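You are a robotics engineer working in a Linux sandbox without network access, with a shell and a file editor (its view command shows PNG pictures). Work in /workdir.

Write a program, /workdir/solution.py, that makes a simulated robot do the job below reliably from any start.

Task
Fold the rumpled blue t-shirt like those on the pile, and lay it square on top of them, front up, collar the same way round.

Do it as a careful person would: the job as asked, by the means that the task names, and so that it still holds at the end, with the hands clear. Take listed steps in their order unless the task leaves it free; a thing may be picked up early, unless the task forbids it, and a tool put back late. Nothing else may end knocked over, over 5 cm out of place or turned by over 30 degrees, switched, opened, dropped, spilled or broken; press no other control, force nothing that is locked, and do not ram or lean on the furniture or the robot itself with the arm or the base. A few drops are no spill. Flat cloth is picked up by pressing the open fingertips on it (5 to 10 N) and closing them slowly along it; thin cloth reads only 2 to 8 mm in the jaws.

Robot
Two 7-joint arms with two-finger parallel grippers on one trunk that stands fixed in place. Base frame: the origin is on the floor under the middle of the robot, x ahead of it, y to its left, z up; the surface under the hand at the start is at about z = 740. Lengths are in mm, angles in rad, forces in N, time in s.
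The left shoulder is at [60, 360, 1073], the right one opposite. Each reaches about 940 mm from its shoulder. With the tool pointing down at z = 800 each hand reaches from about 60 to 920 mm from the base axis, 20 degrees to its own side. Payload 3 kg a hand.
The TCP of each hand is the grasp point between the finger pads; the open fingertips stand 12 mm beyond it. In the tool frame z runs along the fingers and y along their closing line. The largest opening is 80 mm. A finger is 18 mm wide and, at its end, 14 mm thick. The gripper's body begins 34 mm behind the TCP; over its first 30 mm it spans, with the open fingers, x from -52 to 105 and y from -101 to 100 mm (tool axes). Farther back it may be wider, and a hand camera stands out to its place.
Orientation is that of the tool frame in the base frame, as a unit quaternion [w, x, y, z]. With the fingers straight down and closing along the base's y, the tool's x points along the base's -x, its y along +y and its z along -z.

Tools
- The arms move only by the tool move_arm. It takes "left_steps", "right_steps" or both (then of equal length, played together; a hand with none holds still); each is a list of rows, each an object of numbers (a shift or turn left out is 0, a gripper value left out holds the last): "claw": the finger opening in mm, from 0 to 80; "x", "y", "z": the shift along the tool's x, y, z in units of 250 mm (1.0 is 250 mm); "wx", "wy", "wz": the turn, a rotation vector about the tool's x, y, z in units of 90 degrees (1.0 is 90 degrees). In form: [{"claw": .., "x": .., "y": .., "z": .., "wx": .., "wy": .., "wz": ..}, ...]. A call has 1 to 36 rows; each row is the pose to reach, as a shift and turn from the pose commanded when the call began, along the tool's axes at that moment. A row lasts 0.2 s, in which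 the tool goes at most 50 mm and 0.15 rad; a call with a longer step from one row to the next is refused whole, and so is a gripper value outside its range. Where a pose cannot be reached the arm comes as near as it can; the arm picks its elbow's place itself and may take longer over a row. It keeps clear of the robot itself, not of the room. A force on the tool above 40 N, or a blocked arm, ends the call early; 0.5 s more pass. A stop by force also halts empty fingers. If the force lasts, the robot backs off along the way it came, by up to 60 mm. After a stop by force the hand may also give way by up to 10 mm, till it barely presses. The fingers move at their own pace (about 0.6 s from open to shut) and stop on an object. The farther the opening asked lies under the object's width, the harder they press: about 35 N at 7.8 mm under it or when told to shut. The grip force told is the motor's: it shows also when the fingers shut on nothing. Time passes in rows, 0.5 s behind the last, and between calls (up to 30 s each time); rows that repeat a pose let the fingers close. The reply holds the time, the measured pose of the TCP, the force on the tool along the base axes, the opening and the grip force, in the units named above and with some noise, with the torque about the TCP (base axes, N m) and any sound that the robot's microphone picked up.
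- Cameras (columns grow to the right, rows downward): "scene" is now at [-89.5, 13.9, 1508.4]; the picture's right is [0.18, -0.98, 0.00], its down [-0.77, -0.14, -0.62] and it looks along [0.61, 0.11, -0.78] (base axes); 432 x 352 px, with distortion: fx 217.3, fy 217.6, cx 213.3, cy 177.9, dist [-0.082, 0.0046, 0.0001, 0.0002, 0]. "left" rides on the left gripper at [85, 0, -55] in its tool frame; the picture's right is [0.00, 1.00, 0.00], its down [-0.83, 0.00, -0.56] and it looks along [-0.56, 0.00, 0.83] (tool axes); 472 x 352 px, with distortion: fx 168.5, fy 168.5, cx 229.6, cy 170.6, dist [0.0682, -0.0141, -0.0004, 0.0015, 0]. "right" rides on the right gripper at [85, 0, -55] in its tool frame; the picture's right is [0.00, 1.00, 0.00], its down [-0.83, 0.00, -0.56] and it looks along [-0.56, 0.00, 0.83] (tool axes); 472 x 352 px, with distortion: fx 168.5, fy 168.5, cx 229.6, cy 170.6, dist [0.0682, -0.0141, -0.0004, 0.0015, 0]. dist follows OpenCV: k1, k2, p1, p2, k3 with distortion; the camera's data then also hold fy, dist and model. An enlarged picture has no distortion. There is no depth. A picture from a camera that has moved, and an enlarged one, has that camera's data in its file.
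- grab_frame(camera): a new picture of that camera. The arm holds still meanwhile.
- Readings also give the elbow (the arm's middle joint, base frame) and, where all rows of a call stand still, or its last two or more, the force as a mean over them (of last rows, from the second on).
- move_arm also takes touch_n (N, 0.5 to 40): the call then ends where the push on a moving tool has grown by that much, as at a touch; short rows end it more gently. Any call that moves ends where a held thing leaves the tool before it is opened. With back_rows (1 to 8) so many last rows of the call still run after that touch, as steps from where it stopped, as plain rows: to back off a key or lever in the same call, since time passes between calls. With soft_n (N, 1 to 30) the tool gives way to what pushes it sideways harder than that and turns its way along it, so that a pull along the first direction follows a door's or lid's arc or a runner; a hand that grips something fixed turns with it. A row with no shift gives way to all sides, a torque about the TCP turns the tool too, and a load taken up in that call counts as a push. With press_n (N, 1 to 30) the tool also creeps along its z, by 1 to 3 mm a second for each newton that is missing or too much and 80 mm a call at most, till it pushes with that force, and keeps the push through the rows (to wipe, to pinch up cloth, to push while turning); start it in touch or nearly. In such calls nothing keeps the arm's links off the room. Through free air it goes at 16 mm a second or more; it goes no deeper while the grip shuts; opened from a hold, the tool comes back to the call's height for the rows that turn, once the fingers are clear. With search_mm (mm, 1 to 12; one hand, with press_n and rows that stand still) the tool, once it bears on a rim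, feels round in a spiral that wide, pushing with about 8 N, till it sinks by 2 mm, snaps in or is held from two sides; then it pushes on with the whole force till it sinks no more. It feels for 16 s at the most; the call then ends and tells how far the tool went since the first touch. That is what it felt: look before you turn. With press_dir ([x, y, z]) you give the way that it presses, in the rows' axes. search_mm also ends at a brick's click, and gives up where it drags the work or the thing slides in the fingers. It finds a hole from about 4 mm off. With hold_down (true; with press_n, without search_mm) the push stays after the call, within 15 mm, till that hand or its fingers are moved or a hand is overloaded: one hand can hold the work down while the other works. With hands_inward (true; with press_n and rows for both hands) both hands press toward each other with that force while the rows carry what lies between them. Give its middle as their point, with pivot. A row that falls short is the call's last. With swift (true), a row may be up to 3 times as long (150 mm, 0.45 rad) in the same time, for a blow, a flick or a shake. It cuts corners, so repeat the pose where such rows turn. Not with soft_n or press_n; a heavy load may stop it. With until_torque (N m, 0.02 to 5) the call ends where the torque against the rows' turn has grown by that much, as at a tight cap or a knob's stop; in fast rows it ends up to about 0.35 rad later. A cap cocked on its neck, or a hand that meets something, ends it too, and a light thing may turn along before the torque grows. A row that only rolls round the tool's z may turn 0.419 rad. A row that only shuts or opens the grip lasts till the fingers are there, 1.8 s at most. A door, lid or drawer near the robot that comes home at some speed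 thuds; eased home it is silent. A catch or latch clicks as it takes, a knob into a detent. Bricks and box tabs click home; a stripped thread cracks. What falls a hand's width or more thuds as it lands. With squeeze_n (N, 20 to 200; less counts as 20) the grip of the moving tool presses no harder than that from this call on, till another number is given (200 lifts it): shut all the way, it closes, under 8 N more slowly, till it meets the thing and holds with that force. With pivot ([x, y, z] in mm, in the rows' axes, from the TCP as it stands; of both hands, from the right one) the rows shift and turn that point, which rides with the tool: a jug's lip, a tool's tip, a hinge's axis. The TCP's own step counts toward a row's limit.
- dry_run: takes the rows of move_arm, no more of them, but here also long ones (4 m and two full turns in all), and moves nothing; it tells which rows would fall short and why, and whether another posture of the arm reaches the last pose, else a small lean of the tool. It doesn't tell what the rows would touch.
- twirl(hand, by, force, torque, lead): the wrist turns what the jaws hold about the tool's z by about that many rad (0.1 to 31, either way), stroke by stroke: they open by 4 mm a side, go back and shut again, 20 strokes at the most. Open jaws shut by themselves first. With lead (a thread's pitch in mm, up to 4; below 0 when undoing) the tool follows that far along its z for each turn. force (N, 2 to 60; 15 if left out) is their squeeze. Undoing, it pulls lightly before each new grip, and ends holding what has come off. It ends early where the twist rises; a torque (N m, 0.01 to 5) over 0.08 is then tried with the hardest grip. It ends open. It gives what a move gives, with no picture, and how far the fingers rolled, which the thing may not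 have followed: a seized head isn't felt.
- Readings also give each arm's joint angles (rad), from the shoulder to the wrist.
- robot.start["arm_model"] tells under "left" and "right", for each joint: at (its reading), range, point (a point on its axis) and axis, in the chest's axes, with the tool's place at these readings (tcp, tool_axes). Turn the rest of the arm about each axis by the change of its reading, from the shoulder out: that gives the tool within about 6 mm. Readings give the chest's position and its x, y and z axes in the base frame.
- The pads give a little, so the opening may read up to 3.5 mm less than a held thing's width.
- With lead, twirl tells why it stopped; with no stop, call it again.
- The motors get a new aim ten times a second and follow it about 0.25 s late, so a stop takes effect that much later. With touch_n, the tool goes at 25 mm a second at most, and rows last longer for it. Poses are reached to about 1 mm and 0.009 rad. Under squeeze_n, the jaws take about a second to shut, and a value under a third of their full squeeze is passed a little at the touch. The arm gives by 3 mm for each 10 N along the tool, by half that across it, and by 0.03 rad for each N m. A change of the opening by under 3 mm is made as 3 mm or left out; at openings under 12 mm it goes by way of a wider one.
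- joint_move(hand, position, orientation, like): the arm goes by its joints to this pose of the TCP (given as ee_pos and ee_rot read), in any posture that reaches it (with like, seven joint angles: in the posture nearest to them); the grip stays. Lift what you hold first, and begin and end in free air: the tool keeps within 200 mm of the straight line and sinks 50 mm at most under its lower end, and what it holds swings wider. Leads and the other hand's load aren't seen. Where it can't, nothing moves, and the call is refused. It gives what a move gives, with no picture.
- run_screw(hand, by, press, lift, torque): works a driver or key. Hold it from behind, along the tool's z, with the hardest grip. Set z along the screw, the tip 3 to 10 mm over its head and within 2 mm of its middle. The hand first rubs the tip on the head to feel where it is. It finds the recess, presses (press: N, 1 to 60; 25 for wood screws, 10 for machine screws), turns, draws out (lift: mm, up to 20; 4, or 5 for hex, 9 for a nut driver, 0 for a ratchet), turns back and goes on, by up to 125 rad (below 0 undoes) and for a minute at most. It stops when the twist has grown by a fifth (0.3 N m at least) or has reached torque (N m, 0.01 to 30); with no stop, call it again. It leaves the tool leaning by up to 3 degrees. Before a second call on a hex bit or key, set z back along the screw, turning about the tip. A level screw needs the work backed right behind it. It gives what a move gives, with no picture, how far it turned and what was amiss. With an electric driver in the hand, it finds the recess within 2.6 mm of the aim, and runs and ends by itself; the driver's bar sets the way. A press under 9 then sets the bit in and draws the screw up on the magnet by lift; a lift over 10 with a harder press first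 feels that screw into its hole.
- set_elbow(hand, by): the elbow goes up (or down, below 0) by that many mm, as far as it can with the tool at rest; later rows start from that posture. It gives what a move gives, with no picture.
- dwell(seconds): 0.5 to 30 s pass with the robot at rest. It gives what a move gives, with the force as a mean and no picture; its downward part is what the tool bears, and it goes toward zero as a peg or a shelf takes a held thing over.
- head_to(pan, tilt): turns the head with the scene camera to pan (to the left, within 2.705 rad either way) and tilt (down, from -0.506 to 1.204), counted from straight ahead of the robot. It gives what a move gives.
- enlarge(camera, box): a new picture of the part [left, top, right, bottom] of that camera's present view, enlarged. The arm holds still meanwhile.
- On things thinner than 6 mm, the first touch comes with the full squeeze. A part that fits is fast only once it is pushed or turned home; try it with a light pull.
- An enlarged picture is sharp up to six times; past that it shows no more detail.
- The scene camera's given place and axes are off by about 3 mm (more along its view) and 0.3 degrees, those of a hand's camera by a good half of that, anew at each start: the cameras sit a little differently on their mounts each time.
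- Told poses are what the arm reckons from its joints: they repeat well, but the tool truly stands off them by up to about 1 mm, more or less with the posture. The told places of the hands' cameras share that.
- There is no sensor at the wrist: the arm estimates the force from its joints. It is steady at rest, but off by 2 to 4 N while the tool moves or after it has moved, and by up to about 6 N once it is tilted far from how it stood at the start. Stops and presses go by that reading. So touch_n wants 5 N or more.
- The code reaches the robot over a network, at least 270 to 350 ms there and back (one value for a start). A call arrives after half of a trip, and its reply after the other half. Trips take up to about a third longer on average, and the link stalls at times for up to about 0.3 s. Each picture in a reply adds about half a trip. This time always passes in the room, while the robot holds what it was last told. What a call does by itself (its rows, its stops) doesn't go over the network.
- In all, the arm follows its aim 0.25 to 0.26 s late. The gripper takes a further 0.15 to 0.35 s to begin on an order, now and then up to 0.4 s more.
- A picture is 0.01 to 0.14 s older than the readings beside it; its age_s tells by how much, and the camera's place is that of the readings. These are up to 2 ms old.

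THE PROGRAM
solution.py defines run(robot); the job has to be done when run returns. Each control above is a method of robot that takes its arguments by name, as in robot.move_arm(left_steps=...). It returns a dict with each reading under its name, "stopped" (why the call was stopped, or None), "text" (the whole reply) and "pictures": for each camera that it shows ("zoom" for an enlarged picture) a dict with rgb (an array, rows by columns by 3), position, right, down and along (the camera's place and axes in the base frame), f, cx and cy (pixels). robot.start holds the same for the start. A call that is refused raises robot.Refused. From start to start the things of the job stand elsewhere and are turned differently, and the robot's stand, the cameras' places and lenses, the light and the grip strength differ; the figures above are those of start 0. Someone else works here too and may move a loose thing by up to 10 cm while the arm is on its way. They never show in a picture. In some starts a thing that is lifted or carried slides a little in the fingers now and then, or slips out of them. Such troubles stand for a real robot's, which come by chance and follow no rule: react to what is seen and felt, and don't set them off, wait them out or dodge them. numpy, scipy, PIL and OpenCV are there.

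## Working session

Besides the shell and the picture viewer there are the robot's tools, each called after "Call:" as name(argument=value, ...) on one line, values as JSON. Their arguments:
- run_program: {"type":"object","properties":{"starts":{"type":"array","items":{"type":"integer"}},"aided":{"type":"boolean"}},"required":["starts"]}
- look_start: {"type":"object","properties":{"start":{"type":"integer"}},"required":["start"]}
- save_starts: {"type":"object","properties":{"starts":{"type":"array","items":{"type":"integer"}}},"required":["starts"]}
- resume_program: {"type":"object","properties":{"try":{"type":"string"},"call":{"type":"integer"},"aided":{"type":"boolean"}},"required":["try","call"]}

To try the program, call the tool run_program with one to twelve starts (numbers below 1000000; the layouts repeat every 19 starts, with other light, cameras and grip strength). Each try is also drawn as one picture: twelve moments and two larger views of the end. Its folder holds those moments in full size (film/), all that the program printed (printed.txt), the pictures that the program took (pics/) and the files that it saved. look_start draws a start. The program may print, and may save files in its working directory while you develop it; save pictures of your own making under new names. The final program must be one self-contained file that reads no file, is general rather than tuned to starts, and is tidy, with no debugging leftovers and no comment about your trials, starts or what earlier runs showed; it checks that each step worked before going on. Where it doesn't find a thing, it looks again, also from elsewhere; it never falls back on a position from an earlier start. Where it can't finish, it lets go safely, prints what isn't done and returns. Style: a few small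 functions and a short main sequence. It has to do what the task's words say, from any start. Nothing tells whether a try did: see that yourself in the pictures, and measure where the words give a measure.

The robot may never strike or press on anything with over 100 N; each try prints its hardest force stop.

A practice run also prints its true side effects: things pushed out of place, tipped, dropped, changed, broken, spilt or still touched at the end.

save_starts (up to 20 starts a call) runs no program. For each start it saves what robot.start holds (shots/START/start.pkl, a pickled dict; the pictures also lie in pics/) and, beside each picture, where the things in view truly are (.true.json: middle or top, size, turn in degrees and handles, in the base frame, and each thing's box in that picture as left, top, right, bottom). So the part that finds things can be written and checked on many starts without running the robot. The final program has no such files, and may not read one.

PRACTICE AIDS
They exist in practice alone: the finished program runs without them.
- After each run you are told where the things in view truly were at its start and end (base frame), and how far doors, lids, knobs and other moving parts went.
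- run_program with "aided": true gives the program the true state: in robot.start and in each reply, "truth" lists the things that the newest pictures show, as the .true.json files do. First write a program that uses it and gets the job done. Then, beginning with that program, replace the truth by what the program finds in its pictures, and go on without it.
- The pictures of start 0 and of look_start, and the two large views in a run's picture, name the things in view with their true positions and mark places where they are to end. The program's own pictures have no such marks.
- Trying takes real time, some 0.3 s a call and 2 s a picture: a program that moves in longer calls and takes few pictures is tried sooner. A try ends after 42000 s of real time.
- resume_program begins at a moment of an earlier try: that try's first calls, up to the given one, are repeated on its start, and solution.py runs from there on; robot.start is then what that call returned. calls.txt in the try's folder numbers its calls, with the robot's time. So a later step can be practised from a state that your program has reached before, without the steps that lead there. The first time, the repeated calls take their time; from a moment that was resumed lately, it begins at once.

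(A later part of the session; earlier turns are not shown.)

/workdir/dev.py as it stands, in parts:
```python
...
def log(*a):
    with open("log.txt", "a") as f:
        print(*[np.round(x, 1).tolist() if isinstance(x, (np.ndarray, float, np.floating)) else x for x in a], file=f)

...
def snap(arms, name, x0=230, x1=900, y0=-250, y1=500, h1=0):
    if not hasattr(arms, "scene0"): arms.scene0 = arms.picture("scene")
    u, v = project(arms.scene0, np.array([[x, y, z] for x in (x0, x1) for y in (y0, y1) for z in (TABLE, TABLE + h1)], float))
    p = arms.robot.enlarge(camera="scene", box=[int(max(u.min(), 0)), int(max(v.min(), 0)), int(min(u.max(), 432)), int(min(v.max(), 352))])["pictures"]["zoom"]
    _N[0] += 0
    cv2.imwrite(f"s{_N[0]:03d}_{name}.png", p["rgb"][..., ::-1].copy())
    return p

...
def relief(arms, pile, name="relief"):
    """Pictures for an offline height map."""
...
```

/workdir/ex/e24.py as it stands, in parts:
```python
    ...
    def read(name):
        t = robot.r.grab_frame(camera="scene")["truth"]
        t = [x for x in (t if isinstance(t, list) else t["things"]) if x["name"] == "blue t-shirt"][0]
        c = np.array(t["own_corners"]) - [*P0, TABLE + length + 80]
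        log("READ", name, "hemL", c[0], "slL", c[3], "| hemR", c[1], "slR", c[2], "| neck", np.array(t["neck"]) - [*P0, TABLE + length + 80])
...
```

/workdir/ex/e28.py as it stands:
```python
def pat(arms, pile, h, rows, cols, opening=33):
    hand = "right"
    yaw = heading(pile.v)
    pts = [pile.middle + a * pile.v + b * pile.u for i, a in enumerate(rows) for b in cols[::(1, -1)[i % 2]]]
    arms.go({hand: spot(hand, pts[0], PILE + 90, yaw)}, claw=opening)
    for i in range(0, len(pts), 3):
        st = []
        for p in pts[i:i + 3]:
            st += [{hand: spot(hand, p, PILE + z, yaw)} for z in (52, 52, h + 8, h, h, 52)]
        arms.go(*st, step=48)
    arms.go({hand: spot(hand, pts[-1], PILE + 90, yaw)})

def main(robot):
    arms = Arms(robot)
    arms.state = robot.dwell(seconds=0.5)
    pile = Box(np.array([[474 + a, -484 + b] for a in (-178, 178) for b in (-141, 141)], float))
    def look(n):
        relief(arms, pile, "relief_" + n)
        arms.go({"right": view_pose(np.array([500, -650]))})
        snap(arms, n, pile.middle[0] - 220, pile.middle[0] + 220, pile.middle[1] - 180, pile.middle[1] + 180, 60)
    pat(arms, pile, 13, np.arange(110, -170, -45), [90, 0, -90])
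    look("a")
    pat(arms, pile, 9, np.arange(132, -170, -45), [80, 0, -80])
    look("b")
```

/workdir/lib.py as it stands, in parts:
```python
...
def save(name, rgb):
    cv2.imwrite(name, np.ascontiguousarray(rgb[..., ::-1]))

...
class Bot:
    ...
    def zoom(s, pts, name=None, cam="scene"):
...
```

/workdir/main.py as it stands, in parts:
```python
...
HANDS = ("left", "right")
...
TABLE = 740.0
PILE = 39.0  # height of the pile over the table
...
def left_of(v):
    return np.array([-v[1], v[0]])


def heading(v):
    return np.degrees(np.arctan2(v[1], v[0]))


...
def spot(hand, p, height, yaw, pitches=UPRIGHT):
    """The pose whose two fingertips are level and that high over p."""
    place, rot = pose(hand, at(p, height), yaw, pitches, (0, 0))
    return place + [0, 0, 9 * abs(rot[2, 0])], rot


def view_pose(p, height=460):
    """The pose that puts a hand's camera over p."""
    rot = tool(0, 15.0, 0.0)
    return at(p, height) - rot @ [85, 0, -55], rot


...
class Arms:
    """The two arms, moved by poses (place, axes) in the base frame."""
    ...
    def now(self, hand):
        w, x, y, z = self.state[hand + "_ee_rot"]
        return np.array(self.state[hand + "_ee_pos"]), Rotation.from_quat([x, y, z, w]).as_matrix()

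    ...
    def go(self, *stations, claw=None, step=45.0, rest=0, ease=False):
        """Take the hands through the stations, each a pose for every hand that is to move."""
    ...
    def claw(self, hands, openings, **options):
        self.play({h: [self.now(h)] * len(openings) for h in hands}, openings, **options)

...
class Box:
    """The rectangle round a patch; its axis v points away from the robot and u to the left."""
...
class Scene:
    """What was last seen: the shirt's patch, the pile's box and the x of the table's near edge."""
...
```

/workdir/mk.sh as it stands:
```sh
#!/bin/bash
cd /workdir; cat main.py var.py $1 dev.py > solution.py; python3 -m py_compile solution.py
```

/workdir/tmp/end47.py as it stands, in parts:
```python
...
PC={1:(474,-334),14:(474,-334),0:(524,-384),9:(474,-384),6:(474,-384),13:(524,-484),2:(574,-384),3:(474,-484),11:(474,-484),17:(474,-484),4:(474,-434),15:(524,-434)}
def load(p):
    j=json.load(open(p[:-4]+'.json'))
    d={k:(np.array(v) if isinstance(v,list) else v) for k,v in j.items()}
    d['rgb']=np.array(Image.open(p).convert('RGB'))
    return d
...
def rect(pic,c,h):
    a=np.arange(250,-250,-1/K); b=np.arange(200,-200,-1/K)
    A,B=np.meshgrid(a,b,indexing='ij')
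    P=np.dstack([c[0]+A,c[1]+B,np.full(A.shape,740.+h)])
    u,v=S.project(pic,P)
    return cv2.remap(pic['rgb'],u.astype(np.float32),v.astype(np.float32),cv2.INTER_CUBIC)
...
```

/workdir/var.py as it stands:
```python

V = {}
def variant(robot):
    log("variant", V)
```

```bash
cd /workdir; for f in ex/e23.py ex/e24.py ex/e25.py ex/e26.py ex/e27.py ex/e28.py; do echo "== $f"; cat $f | cut -c1-200 | head -70; done | head -230
```

```text
== ex/e23.py

def zoom(arms, name, box=(130, 150, 330, 300)):
    ims = [arms.robot.enlarge(camera=h, box=list(box))["pictures"]["zoom"]["rgb"][..., ::-1] for h in HANDS]
    cv2.imwrite(f"z{_N[0]:03d}_{name}.png", np.hstack(ims))

def leaning(yaw, lean):
    lean = np.asarray(lean, float)
    swing = Rotation.from_rotvec(np.stack([lean[..., 1], -lean[..., 0], 0 * lean[..., 0]], -1), degrees=True)
    return swing.as_matrix() @ Rotation.from_euler("z", yaw, degrees=True).as_matrix() @ DOWN

def tip_pose(hand, p, yaw, lean, free=60):
    more = np.mgrid[-free:free + 1:2, -free:free + 1:2].reshape(2, -1).T
    rots = leaning(yaw, lean + more)
    i = np.argmin(strain(hand, p - 12 * rots[..., 2], rots) + 0.1 * np.hypot(*more.T))
    return p - 12 * rots[i][:, 2], rots[i]

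P = dict(side=42, bite=40, w=62, lean1=42, taut=4, inward=10)

def clamp(arms, inner, v):
    w = P["w"]
    def st(h, z, o):
        lean = min(22, np.degrees(np.arcsin(min(1, 8 / (o + 14)))))
        rot = leaning(heading(v) - SIDE[h] * 90, -lean * v)
        out = rot[:, 1] * np.sign(rot[:2, 1] @ v)
        return at(inner[h], z) + o / 2 * out - 12 * rot[:, 2], rot
    arms.go({h: st(h, 120, w) for h in HANDS}, {h: st(h, 55, w) for h in HANDS}, claw=w)
    arms.go({h: st(h, 13, w) for h in HANDS}, step=25)
    os_ = [w] * 5 + [w * k for k in (.9, .8, .7, .6, .5, .4, .3, .2, .1, 0, 0, 0)]
    arms.play({h: [st(h, 13, max(8, o)) for o in os_] for h in HANDS}, os_, press_n=9)
    if max(arms.state[h + "_opening"] for h in HANDS) > 15: arms.claw(HANDS, [0] * 3)

def main(robot):
    arms = Arms(robot)
    arms.state = robot.dwell(seconds=0.5)
    pile = Box(np.array([[469 + a, -486 + b] for a in (-178, 178) for b in (-141, 141)], float))
    shirt = survey(arms, np.array([440., 40.]), pile)
    ends, v = far_edge(shirt)
    inner = {h: ends[h] - SIDE[h] * P["side"] * left_of(v) - P["bite"] * v for h in HANDS}
    clamp(arms, inner, v)
    zoom(arms, "shut")
    grip = (inner["left"] + inner["right"]) / 2
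    half = np.linalg.norm(inner["left"] - inner["right"]) / 2 + P["taut"]
    length = grip @ v - (shirt @ v).min()
    log("half", half, "length", length)
    def held(p, z, v, lean, free=70):
        return {h: tip_pose(h, at(p + SIDE[h] * half * left_of(v), z), heading(v) - SIDE[h] * 90, lean * v - SIDE[h] * P["inward"] * left_of(v), free) for h in HANDS}
    arms.go(held(grip - 15 * v, 70, v, -20), held(grip - 130 * v, 250, v, -10), held(grip - 180 * v, length + 100, v, 0), step=40)
    snap(arms, "hang", grip[0] - 300, grip[0] - 100, grip[1] - 250, grip[1] + 250, 450)
    top, v = 39, pile.v
    far = pile.middle + 187 * v
    while max(strain(h, *p) for h, p in held(far, top + length + 20, v, 10).items()) > 12:
        far = far - 3 * v
    log("far", far - pile.middle)
    near = pile.middle + (187 - length) * v
    arms.go(held(far - 80 * v, top + length + 60, v, 10), step=35)
    arms.go(held(far, top + length + 30, v, 10), step=20, rest=3)
    snap(arms, "over", pile.middle[0] - 250, pile.middle[0] + 250, pile.middle[1] - 250, pile.middle[1] + 250, 400)
    arms.go(held(far, top + length, v, 10), held(far - 45 * v, top + length - 35, v, 12), held(far - 130 * v, top + length - 105, v, 20), step=25)
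    snap(arms, "land", pile.middle[0] - 250, pile.middle[0] + 300, pile.middle[1] - 250, pile.middle[1] + 250, 250)
    arms.go(held(near + 95 * v, top + 135, v, 30), held(near + 28 * v, top + 58, v, P["lean1"], 0), held(near, top + 20, v, P["lean1"], 0), step=25)
    zoom(arms, "down", (80, 80, 380, 305))
    arms.claw(HANDS, [24] * 2)
    arms.go(held(near - 50 * v, top + 42, v, P["lean1"], 0), step=12)
    arms.go(held(near - 50 * v, top + 100, v, P["lean1"] - 10, 0), held(near + 100 * v, top + 300, v, 0))
    arms.go({"left": view_pose(np.array([450, 250])), "right": view_pose(pile.middle)})
    done = look_at_pile(arms, pile.middle, 45, "done")
    log("done", done.middle - pile.middle, done.length, done.width)
    snap(arms, "done", pile.middle[0] - 220, pile.middle[0] + 220, pile.middle[1] - 180, pile.middle[1] + 180, 60)
== ex/e24.py

def zoom(arms, name, box=(130, 150, 330, 300)):
    ims = [arms.robot.enlarge(camera=h, box=list(box))["pictures"]["zoom"]["rgb"][..., ::-1] for h in HANDS]
    cv2.imwrite(f"z{_N[0]:03d}_{name}.png", np.hstack(ims))

def leaning(yaw, lean):
    lean = np.asarray(lean, float)
    swing = Rotation.from_rotvec(np.stack([lean[..., 1], -lean[..., 0], 0 * lean[..., 0]], -1), degrees=True)
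    return swing.as_matrix() @ Rotation.from_euler("z", yaw, degrees=True).as_matrix() @ DOWN

def tip_pose(hand, p, yaw, lean, free=60):
    more = np.mgrid[-free:free + 1:2, -free:free + 1:2].reshape(2, -1).T
    rots = leaning(yaw, lean + more)
    i = np.argmin(strain(hand, p - 12 * rots[..., 2], rots) + 0.1 * np.hypot(*more.T))
    return p - 12 * rots[i][:, 2], rots[i]

P = dict(side=42, bite=40, w=62, lean1=42, taut=4, inward=10)

def clamp(arms, inner, v):
    w = P["w"]
    def st(h, z, o):
        lean = min(22, np.degrees(np.arcsin(min(1, 8 / (o + 14)))))
        rot = leaning(heading(v) - SIDE[h] * 90, -lean * v)
        out = rot[:, 1] * np.sign(rot[:2, 1] @ v)
        return at(inner[h], z) + o / 2 * out - 12 * rot[:, 2], rot
    arms.go({h: st(h, 120, w) for h in HANDS}, {h: st(h, 55, w) for h in HANDS}, claw=w)
    arms.go({h: st(h, 13, w) for h in HANDS}, step=25)
    os_ = [w] * 5 + [w * k for k in (.9, .8, .7, .6, .5, .4, .3, .2, .1, 0, 0, 0)]
    arms.play({h: [st(h, 13, max(8, o)) for o in os_] for h in HANDS}, os_, press_n=9)
    if max(arms.state[h + "_opening"] for h in HANDS) > 15: arms.claw(HANDS, [0] * 3)

def main(robot):
    arms = Arms(robot)
    arms.state = robot.dwell(seconds=0.5)
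    pile = Box(np.array([[469 + a, -486 + b] for a in (-178, 178) for b in (-141, 141)], float))
    shirt = survey(arms, np.array([440., 40.]), pile)
    ends, v = far_edge(shirt)
    inner = {h: ends[h] - SIDE[h] * P["side"] * left_of(v) - P["bite"] * v for h in HANDS}
    clamp(arms, inner, v)
    zoom(arms, "shut")
    grip = (inner["left"] + inner["right"]) / 2
    half = np.linalg.norm(inner["left"] - inner["right"]) / 2 + P["taut"]
    length = grip @ v - (shirt @ v).min()
    log("half", half, "length", length)
    def held(p, z, inward=0, fwd=0, yaw=0, more=0):
        out = {}
        for h in HANDS:
            rot = leaning(-SIDE[h] * (90 - yaw), [0, 0]) 
            rot = Rotation.from_euler("y", -fwd, degrees=True).as_matrix() @ Rotation.from_euler("x", -SIDE[h] * inward, degrees=True).as_matrix() @ rot
            out[h] = (at(p + [0, SIDE[h] * (half + more)], z) - 12 * rot[:, 2], rot)
        return out
    P0 = np.array([520, 40.])
    arms.go(held(grip - 15 * v, 70, 0, -20), held(grip - 110 * v, 250, 0, -10), held(P0, length + 80), step=40)
    def read(name):
        t = robot.r.grab_frame(camera="scene")["truth"]
        t = [x for x in (t if isinstance(t, list) else t["things"]) if x["name"] == "blue t-shirt"][0]
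        c = np.array(t["own_corners"]) - [*P0, TABLE + length + 80]
        log("READ", name, "hemL", c[0], "slL", c[3], "| hemR", c[1], "slR", c[2], "| neck", np.array(t["neck"]) - [*P0, TABLE + length + 80])
    for name, kw in (("neutral", {}), ("fwd50", dict(fwd=50)), ("yaw30", dict(yaw=30)), ("neutral", {}), ("more-15", dict(more=-12, inward=8)), ("more+10", dict(more=10)), ("in25", dict(inward=25)), (
        try:
            arms.go(held(P0, length + 80, **kw), step=20, rest=7)
        except Failed as e: log("FAIL", e)
        read(name)
        snap(arms, name, P0[0] - 50, P0[0] + 50, P0[1] - 220, P0[1] + 220, 430)
== ex/e25.py

def zoom(arms, name, box=(130, 150, 330, 300)):
    ims = [arms.robot.enlarge(camera=h, box=list(box))["pictures"]["zoom"]["rgb"][..., ::-1] for h in HANDS]
    cv2.imwrite(f"z{_N[0]:03d}_{name}.png", np.hstack(ims))

def leaning(yaw, lean):
    lean = np.asarray(lean, float)
    swing = Rotation.from_rotvec(np.stack([lean[..., 1], -lean[..., 0], 0 * lean[..., 0]], -1), degrees=True)
    return swing.as_matrix() @ Rotation.from_euler("z", yaw, degrees=True).as_matrix() @ DOWN

def tip_pose(hand, p, yaw, lean, free=60):
    more = np.mgrid[-free:free + 1:2, -free:free + 1:2].reshape(2, -1).T
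    rots = leaning(yaw, lean + more)
    i = np.argmin(strain(hand, p - 12 * rots[..., 2], rots) + 0.1 * np.hypot(*more.T))
    return p - 12 * rots[i][:, 2], rots[i]

P = dict(side=42, bite=40, w=62, lean1=42, taut=4, inward=10)

def clamp(arms, inner, v):
    w = P["w"]
    def st(h, z, o):
        lean = min(22, np.degrees(np.arcsin(min(1, 8 / (o + 14)))))
        rot = leaning(heading(v) - SIDE[h] * 90, -lean * v)
        out = rot[:, 1] * np.sign(rot[:2, 1] @ v)
        return at(inner[h], z) + o / 2 * out - 12 * rot[:, 2], rot
    arms.go({h: st(h, 120, w) for h in HANDS}, {h: st(h, 55, w) for h in HANDS}, claw=w)
    arms.go({h: st(h, 13, w) for h in HANDS}, step=25)
    os_ = [w] * 5 + [w * k for k in (.9, .8, .7, .6, .5, .4, .3, .2, .1, 0, 0, 0)]
    arms.play({h: [st(h, 13, max(8, o)) for o in os_] for h in HANDS}, os_, press_n=9)
    if max(arms.state[h + "_opening"] for h in HANDS) > 15: arms.claw(HANDS, [0] * 3)

def main(robot):
    arms = Arms(robot)
    arms.state = robot.dwell(seconds=0.5)
    pile = Box(np.array([[469 + a, -486 + b] for a in (-178, 178) for b in (-141, 141)], float))
    shirt = survey(arms, np.array([440., 40.]), pile)
    ends, v = far_edge(shirt)
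    inner = {h: ends[h] - SIDE[h] * P["side"] * left_of(v) - P["bite"] * v for h in HANDS}
    clamp(arms, inner, v)
    zoom(arms, "shut")
    grip = (inner["left"] + inner["right"]) / 2
    half = np.linalg.norm(inner["left"] - inner["right"]) / 2 + P["taut"]
    length = grip @ v - (shirt @ v).min()
    log("half", half, "length", length)
    def held(p, z, v, lean, inward=(0, 0), free=70):
        return {h: tip_pose(h, at(p + SIDE[h] * half * left_of(v), z), heading(v) - SIDE[h] * 90, lean * v - SIDE[h] * i * left_of(v), free) for h, i in zip(HANDS, inward)}
    top, L = 39, length + 20
    far = pile.middle + 162 * pile.v
    arms.go(held(grip - 15 * v, 70, v, -20), held(grip - 110 * v, 250, v, -10), held(np.array([520, grip[1] - 40]), L + 70, v, 0), held(far - 70 * pile.v, top + L + 40, pile.v, 0), step=45)
    v = pile.v
    arms.go(held(far, top + L + 12, v, 0), step=25, rest=2)
    snap(arms, "over", pile.middle[0] - 250, pile.middle[0] + 250, pile.middle[1] - 250, pile.middle[1] + 250, 400)
    arms.go(*[held(far - x * v, top + L - z, v, 0) for x, z in ((15, 17), (60, 57), (160, 147))], step=25)
    snap(arms, "land", pile.middle[0] - 250, pile.middle[0] + 300, pile.middle[1] - 250, pile.middle[1] + 250, 250)
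    near = far - (L - 12) * v
    for lean, inward in ((40, 25), (30, 25), (30, 10), (20, 25), (20, 10), (10, 20), (0, 20)):
        sts = [held(near + 100 * v, top + 145, v, lean / 2, (inward, 0)), held(near + 35 * v, top + 75, v, lean, (inward, 0), 0), held(near, top + 22, v, lean, (inward, 0), 0), held(near - 50 * v, top
        r = robot.r.dry_run(**{h + "_steps": arms.rows(h, [s[h] for s in sts], [None] * 9) for h in HANDS})
        log("DRY", lean, inward, {k: r[k] for k in r if k != "text"}.keys() if lean == 40 else "", r["text"][:330].replace("\n", " | "))
        if "short" not in r["text"] and "not" not in r["text"]: break
    arms.go(*sts[:3], step=25)
    zoom(arms, "down", (80, 80, 380, 305))
    arms.claw(HANDS, [24] * 2)
    arms.go(sts[3], step=12)
    arms.go(arms.shifted(HANDS, [0, 0, 70]), held(near + 100 * v, top + 300, v, 0))
    arms.go({"left": view_pose(np.array([450, 250])), "right": view_pose(pile.middle)})
    done = look_at_pile(arms, pile.middle, 45, "done")
    log("done", done.middle - pile.middle, done.length, done.width)
    snap(arms, "done", pile.middle[0] - 220, pile.middle[0] + 220, pile.middle[1] - 180, pile.middle[1] + 180, 60)
== ex/e26.py
def main(robot):
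    arms = Arms(robot)
    arms.state = robot.dwell(seconds=0.5)
    V.update(wipe=24, open=24)
    pile = Box(np.array([[469 + a, -486 + b] for a in (-178, 178) for b in (-141, 141)], float))
    stack(arms, np.array([440., 40.]), pile, 0)
    arms.go({"right": view_pose(np.array([450, -650]))})
    rot = tool(-90, -30.0, 0.0)
    rot = Rotation.from_euler("x", -25, degrees=True).as_matrix() @ tool(-90, 0.0, 0.0)
    arms.go({"left": (np.array([380, -150, 950]), rot)}, {"left": (np.array([380, -220, 800]), rot)}, rest=1)
    arms.picture("left")
    cv2.imwrite("z100_side.png", robot.enlarge(camera="left", box=[60, 20, 420, 200])["pictures"]["zoom"]["rgb"][::-1, ::-1, ::-1].copy())
== ex/e27.py
def stroke(arms, pts, h, yaw=0, opening=30, hand="right"):
    arms.go({hand: spot(hand, pts[0], PILE + 90, yaw)}, claw=opening)
    arms.go(*[{hand: spot(hand, p, PILE + h, yaw)} for p in pts], step=15, rest=1)
    arms.go({hand: spot(hand, pts[-1], PILE + 90, yaw)})

def main(robot):
    arms = Arms(robot)
    arms.state = robot.dwell(seconds=0.5)
    pile = Box(np.array([[469 + a, -486 + b] for a in (-178, 178) for b in (-141, 141)], float))
    A = np.array
    def look(n):
        relief(arms, pile, "relief_" + n)
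```

```bash
cd /workdir; cat > tmp/pre47.py <<'E'
import sys, glob, json, numpy as np, cv2
sys.argv=[sys.argv[0],'047','/workdir/tmp/x.png','115']
exec(open('/workdir/tmp/end47.py').read())
tiles=[]
for s in (115,114,123,128,127,116,117,118,120,125,129,131):
    ps=sorted(glob.glob(f'/workdir/runs/047_start{s}/pics/*_right.png'))
    im=rect(load(ps[-2]),np.array(PC[s%19],float),55).copy()
    cv2.putText(im,str(s),(5,22),0,0.8,(255,255,255),2)
    tiles.append(cv2.resize(im,None,fx=0.75,fy=0.75,interpolation=cv2.INTER_AREA))
Image.fromarray(np.vstack([np.hstack(tiles[i:i+4]) for i in range(0,12,4)])).save('/workdir/tmp/pre47.png')
E
python3 tmp/pre47.py
```

```text
(no output)
```

View /workdir/tmp/pre47.png

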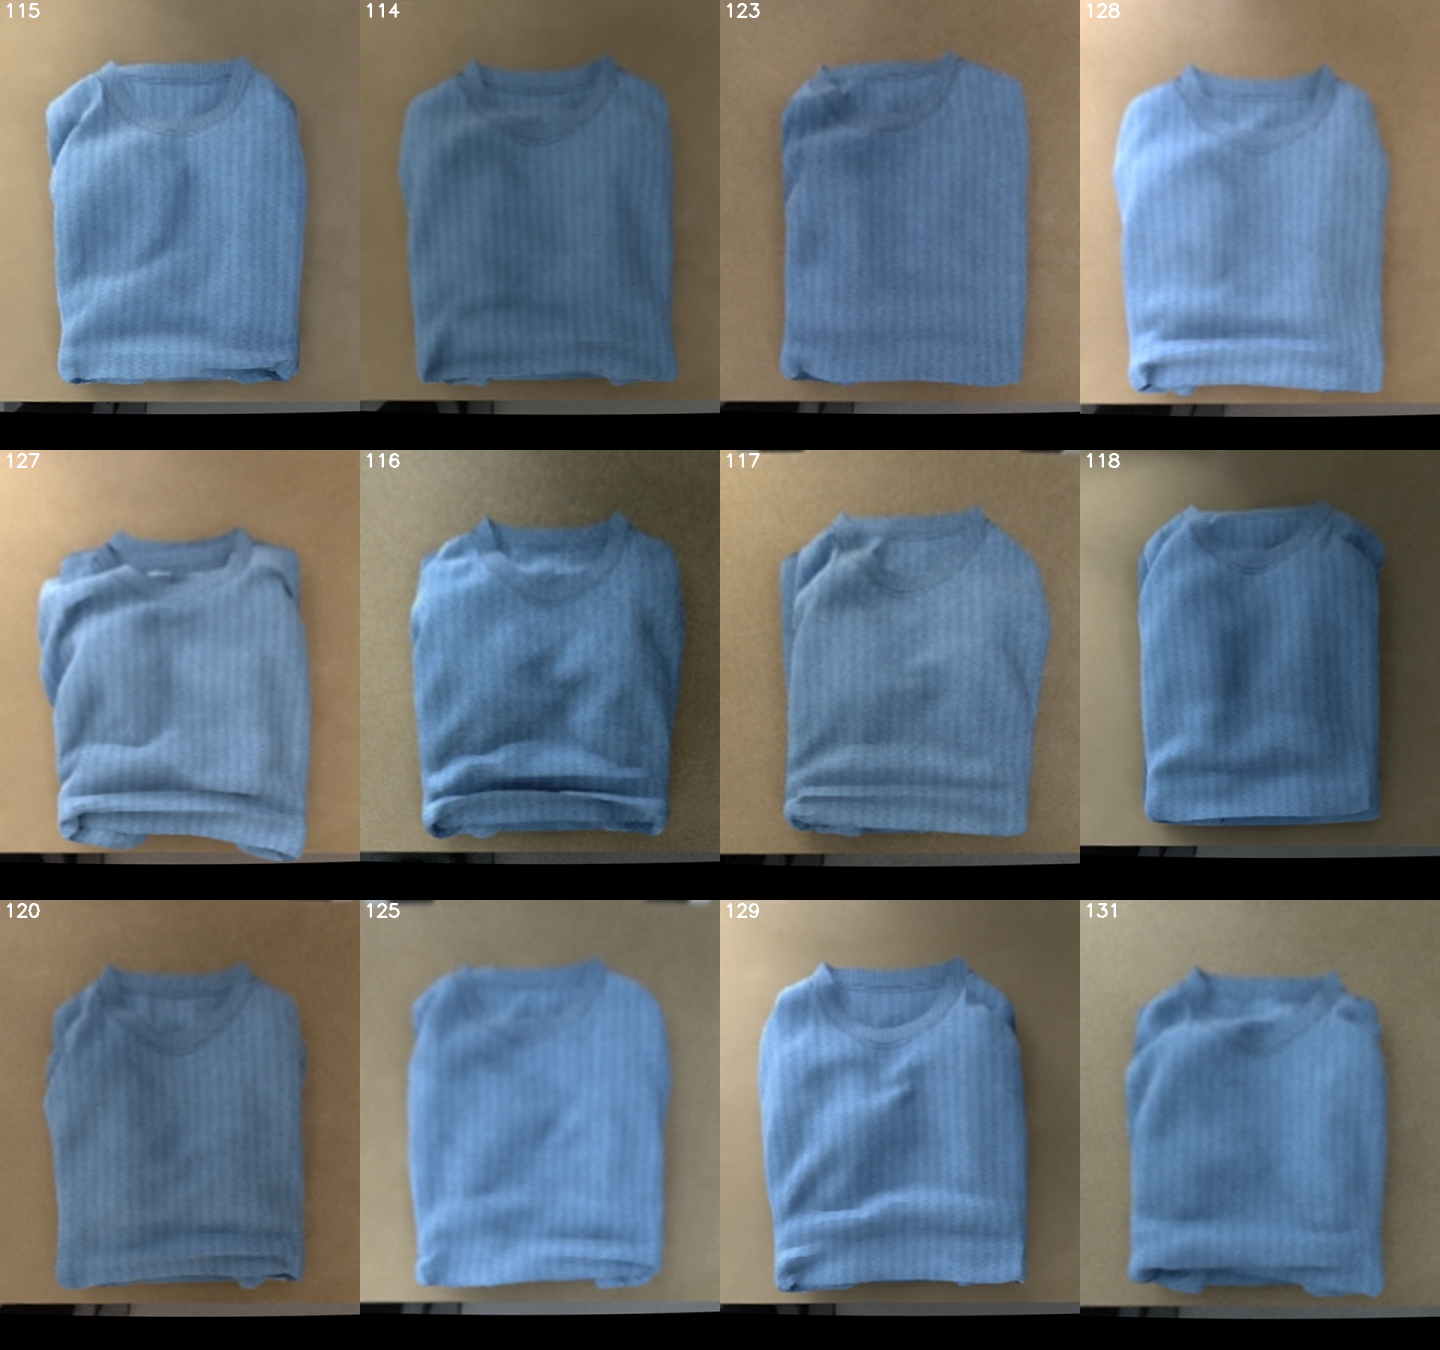

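```bash
cd /workdir; grep -n "neck + 1\|far, near =\|pins = " ex/main_036.py ex/main_029.py main.py | cut -c1-220; python3 sum.py 044 | cut -c1-330; for r in runs/04[0-4]*; do [ -f $r/log.txt ] && echo $r $(grep -h "^edge" $r/log.txt) $(grep -h "^length" $r/log.txt| tail -1) $(grep -h "^package" $r/log.txt | tail -1 | cut -c1-28); done
```

```text
ex/main_036.py:417:    arms.go(held(edge + 420, 258), held(neck + 250, 168), held(neck + 132, 48), held(neck + 116, 13), step=35)
ex/main_036.py:418:    scene.centre = np.array([neck + 170, lane])
ex/main_036.py:468:    pins = {h: ends[h] - SIDE[h] * 31 * left_of(v) - (40 + extra) * v for h in HANDS}
ex/main_036.py:477:    far, near = pile.middle + V["far"] * pile.v - 2 * pile.u, pile.middle - 134 * pile.v + 2 * pile.u
ex/main_029.py:385:    arms.go(held(edge + 420, 258), held(neck + 244, 168), held(neck + 126, 48), held(neck + 110, 13), step=35)
ex/main_029.py:387:    scene.centre = np.array([neck + 170, lane])
ex/main_029.py:428:    pins = {h: ends[h] - SIDE[h] * 42 * left_of(v) - (40 + extra) * v for h in HANDS}
main.py:417:    arms.go(held(edge + 420, 258), held(neck + 256, 168), held(neck + 138, 48), held(neck + 122, 13), step=35)
main.py:418:    scene.centre = np.array([neck + 170, lane])
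main.py:502:    pins = {h: ends[h] - SIDE[h] * 37 * left_of(v) - (43 + extra) * v for h in HANDS}
main.py:512:    far, near = pile.middle + 174 * pile.v - 2 * pile.u, pile.middle - (130 - 3 * extra) * pile.v
0:  P 383 293 275 edges [[206,214,212,207,205],[-78,-78,-76,-73,-69]] !!MISSED the left hand does not hold the cloth P 373 297 289 edges [[204,210,208,206,216],[-79,-81,-81,-81,-76]] o6.5/8.2 skew -69.4 far [174.0,1.6] done [5.1, 14.5] 366.4 347.6 done [3.5, 15.9] 364.3 344.0 !!<run_path>.Failed: the shirt stands 46 mm over the 
     necks [714,-481,795][713,-481,795][699,-482,780][698,-483,780] sleeves [612,-480,780][607,-225,742] top_z: 818
1:  P 384 288 270 edges [[140,142,140,138,130],[-138,-142,-146,-146,-144]] !!MISSED the right hand does not hold the cloth P 378 290 274 edges [[141,140,137,134,127],[-139,-144,-151,-152,-151]] o7.6/7.3 skew 12.2 far [174.0,2.0] done [3.1, 10.7] 374.2 304.5 done [3.6, 5.0] 370.7 295.0 
     necks [666,-329,800][669,-329,801][652,-333,781][651,-335,781] sleeves [520,-425,780][500,-295,780] top_z: 818
3:  P 380 288 277 edges [[142,142,145,145,141],[-136,-140,-143,-143,-139]] o7.5/6.4 skew -0.2 far [174.0,0.5] done [3.4, -5.8] 376.7 285.5 done [5.4, -6.9] 376.4 287.2 
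     necks [673,-490,799][670,-490,799][657,-493,781][655,-491,781] sleeves [490,-512,780][471,-398,780] top_z: 817
4:  P 381 285 265 edges [[138,142,139,136,134],[-142,-143,-145,-142,-137]] !!MISSED the left hand does not hold the cloth P 373 286 268 edges [[141,144,142,143,140],[-141,-141,-140,-139,-133]] o6.7/7.7 skew -3.2 far [174.0,3.2] done [-9.5, 3.1] 374.5 297.7 done [-10.6, 4.1] 374.0 300.0 
     necks [663,-436,807][666,-436,808][632,-433,781][631,-433,781] sleeves [495,-525,780][495,-396,781] top_z: 813
7:  P 386 292 268 edges [[142,141,139,137,135],[-150,-144,-143,-141,-139]] o7.8/6.8 skew 2.4 far [174.0,2.1] done [9.3, -3.2] 377.2 283.3 done [10.3, -4.1] 375.0 285.5 
     necks [673,-436,801][679,-436,802][659,-435,781][656,-434,781] sleeves [507,-500,780][479,-388,780] top_z: 819
9:  !!stopped"] or "a hand fell %.0f mm short of its place" % miss) !!<run_path>.Failed: a hand fell 97 mm short of its place
10:  P 384 290 272 edges [[145,143,143,141,137],[-139,-145,-147,-143,-141]] o7.4/7.2 skew 0.6 far [174.0,2.1] done [8.5, -2.7] 373.7 319.2 done [8.5, -2.1] 378.0 308.0 
     necks [770,-385,808][767,-384,808][755,-385,781] sleeves [597,-410,780][583,-332,781] top_z: 815
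13:  P 392 290 276 edges [[138,135,133,128,124],[-144,-151,-156,-160,-159]] o7.0/6.0 skew 16.3 far [163.2,16.5] done [-4.2, 12.7] 381.9 302.1 done [-1.2, 8.3] 370.0 300.0 
     necks [712,-463,801][713,-463,801][689,-466,781] sleeves [521,-473,785][527,-439,781] top_z: 823
14:  P 380 298 273 edges [[146,143,142,139,134],[-152,-149,-148,-147,-144]] o7.6/7.3 skew 4.5 far [174.0,3.5] done [3.2, 11.7] 369.6 306.8 done [2.4, 7.5] 369.7 300.8 
     necks [655,-319,810][664,-318,810][649,-316,781] sleeves [518,-406,780][492,-300,780] top_z: 816
15:  P 380 285 267 edges [[138,139,137,134,133],[-144,-145,-145,-142,-137]] o6.9/7.2 skew 3.1 far [174.0,2.1] done [3.9, 13.7] 370.8 312.2 done [5.6, 6.2] 370.8 301.0 
     necks [727,-431,807][695,-422,781][696,-422,781] sleeves [547,-500,780][562,-389,780] top_z: 815
17:  P 378 296 278 edges [[138,141,145,144,143],[-142,-145,-149,-146,-139]] o6.3/8.6 skew -1.8 far [174.0,2.2] done [-0.5, 1.3] 372.2 294.1 done [-0.6, 0.5] 372.1 295.4 
     necks [677,-492,810][675,-492,810][648,-488,781][645,-487,781] sleeves [462,-533,780][482,-374,780] top_z: 820
20:  !!stopped"] or "a hand fell %.0f mm short of its place" % miss) !!<run_path>.Failed: a hand fell 90 mm short of its place
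runs/040_start24 length 326.4 skew 0 far [169.0, 3.9]
runs/041_start1 edge 248.0 neck 48.0 lane 144.0
runs/041_start10 edge 348.0 neck 34.0 lane 98.0 length 333.1 skew 5.5 far [170.0, 4.0] package 381.0 276.3 251.9 ed
runs/041_start14 edge 254.0 neck 50.0 lane 134.0
runs/041_start17 edge 248.0 neck 26.0 lane 70 length 335.4 skew 0.3 far [170.0, 4.1] package 381.3 293.2 276.2 ed
runs/041_start2 edge 354.0 neck 56.0 lane 98.0 length 338.6 skew 9.4 far [170.0, 4.0] package 382.0 300.0 287.8 ed
runs/041_start20 edge 248.0 neck 44.0 lane 140.0
runs/041_start22 edge 254.0 neck 46.0 lane 70 length 339.0 skew 1.1 far [170.0, 4.1] package 383.1 292.1 270.2 ed
runs/041_start24 edge 252.0 neck 44.0 lane 70 length 329.8 skew 1.5 far [170.0, 4.0] package 376.9 289.8 260.4 ed
runs/041_start39 edge 252.0 neck 36.0 lane 143.2 length 335.1 skew -0.4 far [169.9, 5.1] package 381.7 286.5 263.8 ed
runs/041_start51 edge 302.0 neck 38.0 lane 70 length 335.2 skew -1.2 far [161.5, 16.5] package 377.7 289.0 274.1 ed
runs/041_start70 edge 304.0 neck 34.0 lane 70 length 334.0 skew 6.1 far [159.2, 17.9] package 386.2 287.8 270.0 ed
runs/041_start8 edge 250.0 neck 24.0 lane 99.3 length 325.2 skew 13.1 far [169.9, 5.1] package 380.0 294.0 283.9 ed
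runs/042_start17
runs/043_start17
runs/044_start0 edge 300.0 neck 22.0 lane 88.0 length 320.0 skew -69.4 far [174.0, 1.6] package 373.5 297.5 289.9 ed
runs/044_start1 edge 248.0 neck 42.0 lane 144.0 length 324.1 skew 12.2 far [174.0, 2.0] package 378.0 290.0 274.0 ed
runs/044_start10 edge 348.0 neck 28.0 lane 98.0 length 336.2 skew 0.6 far [174.0, 2.1] package 384.8 290.8 272.0 ed
runs/044_start13 edge 296.0 neck 36.0 lane 70 length 334.8 skew 16.3 far [163.2, 16.5] package 392.4 290.4 276.6 ed
runs/044_start14 edge 254.0 neck 42.0 lane 134.0 length 335.7 skew 4.5 far [174.0, 3.5] package 380.0 298.0 273.9 ed
runs/044_start15 edge 298.0 neck 22.0 lane 70 length 332.0 skew 3.1 far [174.0, 2.1] package 380.5 285.8 267.6 ed
runs/044_start17 edge 248.0 neck 34.0 lane 70 length 334.6 skew -1.8 far [174.0, 2.2] package 378.5 296.7 278.1 ed
runs/044_start20 edge 248.0 neck 40.0 lane 140.0
runs/044_start3 edge 252.0 neck 24.0 lane 70 length 332.1 skew -0.2 far [174.0, 0.5] package 380.0 288.0 277.9 ed
runs/044_start4 edge 246.0 neck 22.0 lane 70 length 319.8 skew -3.2 far [174.0, 3.2] package 373.8 286.2 268.0 ed
runs/044_start7 edge 254.0 neck 42.0 lane 70 length 336.7 skew 2.4 far [174.0, 2.1] package 386.0 292.0 268.3 ed
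runs/044_start9 edge 248.0 neck 36.0 lane 98.0
```

```bash
cd /workdir; sed -n 48,78p runs/047_start116/calls.txt | tr '\n' ';'; echo; sed -n 48,95p runs/047_start127/calls.txt | tr '\n' ';'; echo; tail -12 ex/e27.py | cut -c1-220; cat ex/e28.py | cut -c1-220; cat sh.py | head -30; nproc; uptime
```

```text
48 104.9 s move_arm;49 109.6 s joint_move;50 109.9 s grab_frame;51 110.5 s grab_frame;52 113.3 s move_arm;53 113.7 s grab_frame;54 117.8 s move_arm;55 118.1 s grab_frame;56 118.7 s grab_frame;57 120.9 s move_arm;58 125.2 s move_arm;59 126.8 s move_arm;60 131.7 s move_arm;61 134.9 s move_arm;62 140.6 s move_arm;63 145.8 s move_arm;64 147.5 s move_arm;65 149.4 s move_arm;66 150.7 s move_arm;67 152.4 s move_arm;68 154.8 s move_arm;69 159.1 s move_arm;70 161.1 s move_arm;71 161.5 s grab_frame;72 164.9 s move_arm;73 167.2 s move_arm;74 169.9 s move_arm;75 172.0 s move_arm;76 174.7 s move_arm;77 176.9 s move_arm;78 178.9 s move_arm;
48 91.5 s move_arm;49 93.7 s move_arm;50 98.3 s joint_move;51 98.6 s grab_frame;52 99.0 s grab_frame;53 102.0 s move_arm;54 102.2 s grab_frame;55 106.1 s move_arm;56 106.4 s grab_frame;57 106.9 s grab_frame;58 109.1 s move_arm;59 113.5 s move_arm;60 115.1 s move_arm;61 121.1 s move_arm;62 122.3 s move_arm;63 125.7 s move_arm;64 128.0 s move_arm;65 128.4 s grab_frame;66 128.8 s grab_frame;67 131.8 s move_arm;68 132.1 s grab_frame;69 136.0 s move_arm;70 136.3 s grab_frame;71 136.9 s grab_frame;72 139.0 s move_arm;73 148.1 s move_arm;74 149.7 s move_arm;75 154.7 s move_arm;76 157.9 s move_arm;77 163.5 s move_arm;78 168.9 s move_arm;79 170.5 s move_arm;80 172.4 s move_arm;81 173.6 s move_arm;82 175.0 s move_arm;83 177.2 s move_arm;84 180.8 s move_arm;85 182.0 s move_arm;86 182.3 s grab_frame;87 185.8 s move_arm;88 188.1 s move_arm;89 190.8 s move_arm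;90 192.8 s move_arm;91 195.5 s move_arm;92 197.7 s move_arm;93 199.7 s move_arm;94 201.8 s move_arm;95 203.9 s move_arm;
        arms.go({"right": view_pose(np.array([500, -650]))})
        snap(arms, n, pile.middle[0] - 220, pile.middle[0] + 220, pile.middle[1] - 180, pile.middle[1] + 180, 60)
    for y in (-410, -485, -560):
        stroke(arms, [A([352., y])], 10)
    stroke(arms, [A([560., -560])], 14)
    look("a")
    for y in (-485, -410, -560):
        stroke(arms, [A([400., y]), A([315., y])], 13)
    look("b")
    for y in (-485, -410, -560):
        stroke(arms, [A([340., y]), A([600., y])], 17)
    look("c")
def pat(arms, pile, h, rows, cols, opening=33):
    hand = "right"
    yaw = heading(pile.v)
    pts = [pile.middle + a * pile.v + b * pile.u for i, a in enumerate(rows) for b in cols[::(1, -1)[i % 2]]]
    arms.go({hand: spot(hand, pts[0], PILE + 90, yaw)}, claw=opening)
    for i in range(0, len(pts), 3):
        st = []
        for p in pts[i:i + 3]:
            st += [{hand: spot(hand, p, PILE + z, yaw)} for z in (52, 52, h + 8, h, h, 52)]
        arms.go(*st, step=48)
    arms.go({hand: spot(hand, pts[-1], PILE + 90, yaw)})

def main(robot):
    arms = Arms(robot)
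    arms.state = robot.dwell(seconds=0.5)
    pile = Box(np.array([[474 + a, -484 + b] for a in (-178, 178) for b in (-141, 141)], float))
    def look(n):
        relief(arms, pile, "relief_" + n)
        arms.go({"right": view_pose(np.array([500, -650]))})
        snap(arms, n, pile.middle[0] - 220, pile.middle[0] + 220, pile.middle[1] - 180, pile.middle[1] + 180, 60)
    pat(arms, pile, 13, np.arange(110, -170, -45), [90, 0, -90])
    look("a")
    pat(arms, pile, 9, np.arange(132, -170, -45), [80, 0, -80])
    look("b")
import sys,glob,cv2,numpy as np,os,re
# sh.py run regex cols scale [crop r0 r1 c0 c1]
runs=sorted(glob.glob(f'/workdir/runs/{sys.argv[1]}*'),key=lambda r:[int(x) for x in re.findall(r'\d+',os.path.basename(r))])
cols=int(sys.argv[3]); sc=float(sys.argv[4]); ims=[]
for run in runs:
  for f in sorted(glob.glob(run+'/*.png'))+sorted(glob.glob(run+'/pics/*.png')):
    if not re.search(sys.argv[2],f[len(run)+1:]): continue
    im=cv2.imread(f)
    if os.path.basename(f).startswith('v'):
        x0,x1,y0,y1=map(int,sys.argv[5:9]) if len(sys.argv)>5 else (200,900,-350,550)
        im=im[(1150-x1)//2:(1150-x0)//2,(800-y1)//2:(800-y0)//2]
    im=cv2.resize(im,None,fx=sc,fy=sc,interpolation=cv2.INTER_CUBIC if sc>1 else cv2.INTER_AREA)
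    cv2.putText(im,os.path.basename(run)[4:].replace('start','')+' '+os.path.basename(f)[:-4],(4,14),0,0.45,(0,255,255),1); ims.append(im)
H=max(i.shape[0] for i in ims); W=max(i.shape[1] for i in ims)
ims=[cv2.copyMakeBorder(i,0,H-i.shape[0],0,W-i.shape[1],0) for i in ims]
while len(ims)%cols: ims.append(np.zeros_like(ims[0]))
cv2.imwrite('/workdir/tmp/sheet.png',np.vstack([np.hstack(ims[i:i+cols]) for i in range(0,len(ims),cols)]))
2
 21:32:49 up  4:04,  0 users,  load average: 0.02, 0.02, 0.00
```

```bash
cd /workdir; cat > ex/e40.py <<'E'

def box_of(c, size=(366, 290), yaw=1.0):
    v = np.array([np.cos(np.radians(yaw)), np.sin(np.radians(yaw))])
    return Box(np.array([np.array(c) + a * size[0] / 2 * v + b * size[1] / 2 * left_of(v) for a in (-1, 1) for b in (-1, 1)]))

def run(robot):
    arms = Arms(robot); scene = Scene(arms)
    arms.state = robot.dwell(seconds=0.5)
    pile = scene.pile = box_of((570, -385)); v = pile.v
    tips = {h: arms.now(h)[0] + 12 * arms.now(h)[1][:, 2] for h in HANDS}
    mid = (tips["left"] + tips["right"]) / 2
    half = np.linalg.norm(tips["left"] - tips["right"]) / 2; far = mid[:2]; hang = mid[2] - TABLE - 20
    log("half", half, "far", far - pile.middle, "hang", hang)
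    held = partial(packet_held, half); near = pile.middle - 130 * v
    S = lambda n, h=100: snap(arms, n, pile.middle[0] - 220, pile.middle[0] + 220, pile.middle[1] - 180, pile.middle[1] + 180, h)
    Z = lambda n: zoom(arms, n, (60, 60, 400, 320))
    S("hover", 400)
    shares = (0.05, 0.05), (0.19, 0.17), (0.5, 0.455), (0.715, 0.67), (0.875, 0.895), (0.935, 0.99), (1, 1)
    path = [(far + (near - far) * x, hang - (hang - PILE - 22) * z) for x, z in shares]
    arms.go(*[held(p, z, v, 20) for p, z in path[:3]], *[held(p, z, v, 0, (0, 0)) for p, z in path[3:]], step=25)
    Z("down"); S("down")
    wipe = [held(near - x * v, PILE + z, v, 0, (0, 0)) for x, z in ((0, 22), (6, 21), (50, 21))]
    arms.claw(HANDS, [24] * 2); Z("open")
    arms.go(*wipe[1:], step=12); Z("wiped")
    arms.go(held(near - 50 * v, PILE + 75, v, -10)); Z("risen")
    arms.go(held(near + 50 * v, PILE + 150, v), held(near + 130 * v, 340, v), claw=50)
    arms.go({"left": view_pose(np.array([450, 250])), "right": view_pose(pile.middle)})
    S("free"); relief(arms, pile, "relief_a")
    for b in (0, 88, -88):
        st = [{"right": spot("right", pile.middle + a * v + b * pile.u, PILE + z, heading(v) + 90, (0, 40))} for a, z in ((-90, 80), (-90, 26), (-120, 20), (-200, 18), (-205, 80))]
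        arms.go(st[0], claw=33); arms.go(*st[1:4], step=15); arms.go(st[4])
    arms.go({"right": view_pose(pile.middle)})
    S("stroked"); relief(arms, pile, "relief_b")
E
./mk.sh ex/e40.py
```

```text
(no output)
```

Call:
resume_program(try="047_start116", call=62, aided=true)

```text
start 116: the program ran to its end; ended at 210 s after 46 calls; force stops 0; side effects: none; picture: runs/048_start116/film.png
truly, at the start (base frame, mm): blue t-shirt middle [676.0, 109.0, 751.0], its own corners (two of the hem, then the upper outer ends) [[416.0, 324.0, 742.0], [448.0, -116.0, 741.0], [830.0, -140.0, 763.0], [806.0, 350.0, 741.0]], the middle of its top edge [835.0, 105.0, 742.0], 56% lying open; folded blue t-shirt middle [574.0, -384.0, 769.0], turned -89.0 degrees; folded blue t-shirt middle [591.0, -379.0, 749.0], turned -91.0 degrees
truly, at the end (base frame, mm): blue t-shirt middle [545.0, -390.0, 794.0], its own corners (two of the hem, then the upper outer ends) [[596.0, -346.0, 794.0], [645.0, -448.0, 783.0], [600.0, -439.0, 780.0], [589.0, -348.0, 780.0]], the middle of its top edge [731.0, -385.0, 781.0], 29% lying open; folded blue t-shirt middle [574.0, -384.0, 769.0], turned -89.0 degrees; folded blue t-shirt middle [591.0, -379.0, 749.0], turned -91.0 degrees
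```

```bash
cd /workdir; ls runs/048_start116; grep -v "^#" runs/048_start116/log.txt | cut -c1-330; python3 sh.py 048 '^z' 2 0.55; cp tmp/sheet.png tmp/a.png; python3 sh.py 048 '^s' 4 0.8; python3 relief.py 048 2 1
```

```text
calls.txt
film
film.png
log.txt
pics
printed.txt
relief_a.pkl
relief_b.pkl
s003_hover.png
s007_down.png
s019_free.png
s034_stroked.png
solution.py
z006_down.png
z010_open.png
z013_wiped.png
z016_risen.png
half 102.3 far [174.4, -0.3] hang 384.5
   truth {centre: [743, -395, 1003], corners: [[727, -551, 844], [767, -520, 1022], [777, -264, 1071], [730, -255, 1138]], top_z: 1171, own_corners: [[730, -359, 946], [736, -448, 903], [683, -426, 896], [706, -374, 921]], lies_open: 07, neck: [776, -409, 807]}
   truth {centre: [743, -395, 1003], corners: [[727, -551, 844], [767, -520, 1022], [777, -264, 1071], [730, -255, 1138]], top_z: 1171, own_corners: [[730, -359, 946], [736, -448, 903], [682, -426, 896], [706, -374, 921]], lies_open: 07, neck: [775, -409, 807]}
   truth {centre: [557, -391, 795], corners: [[432, -253, 795], [440, -525, 796], [725, -529, 780], [718, -262, 788]], top_z: 828, own_corners: [[600, -348, 793], [645, -447, 784], [600, -439, 780], [589, -347, 780]], lies_open: 0.27, neck: [743, -395, 781]}
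   truth {centre: [558, -392, 795], corners: [[432, -260, 797], [441, -516, 797], [725, -530, 779], [709, -254, 788]], top_z: 826, own_corners: [[600, -348, 792], [645, -447, 783], [600, -439, 780], [589, -347, 780]], lies_open: 0.27, neck: [743, -396, 781]}
   truth {centre: [555, -392, 795], corners: [[400, -262, 799], [403, -510, 801], [725, -530, 780], [709, -254, 788]], top_z: 825, own_corners: [[600, -348, 792], [645, -447, 783], [600, -439, 780], [589, -347, 780]], lies_open: 0.28, neck: [743, -396, 781]}
   truth {centre: [555, -392, 795], corners: [[402, -262, 804], [412, -516, 808], [725, -530, 779], [718, -263, 788]], top_z: 825, own_corners: [[600, -348, 792], [645, -447, 783], [600, -439, 780], [589, -347, 780]], lies_open: 0.28, neck: [743, -396, 781]}
   truth {centre: [545, -390, 794], corners: [[385, -259, 800], [394, -516, 802], [706, -535, 803], [689, -250, 800]], top_z: 822, own_corners: [[596, -346, 794], [645, -448, 783], [600, -439, 780], [589, -348, 780]], lies_open: 0.29, neck: [731, -385, 781]}
116 far-0 near-4 L-4 R+19 | h 29 sd 8.5 max 46 steep 15% | L 123 135 135 140 140 138 130 | R 132 141 144 154 162 156 152
116 far-21 near+11 L+4 R+16 | h 28 sd 7.6 max 44 steep 10% | L 130 135 141 146 141 136 130 | R 134 141 152 156 158 152 142
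```

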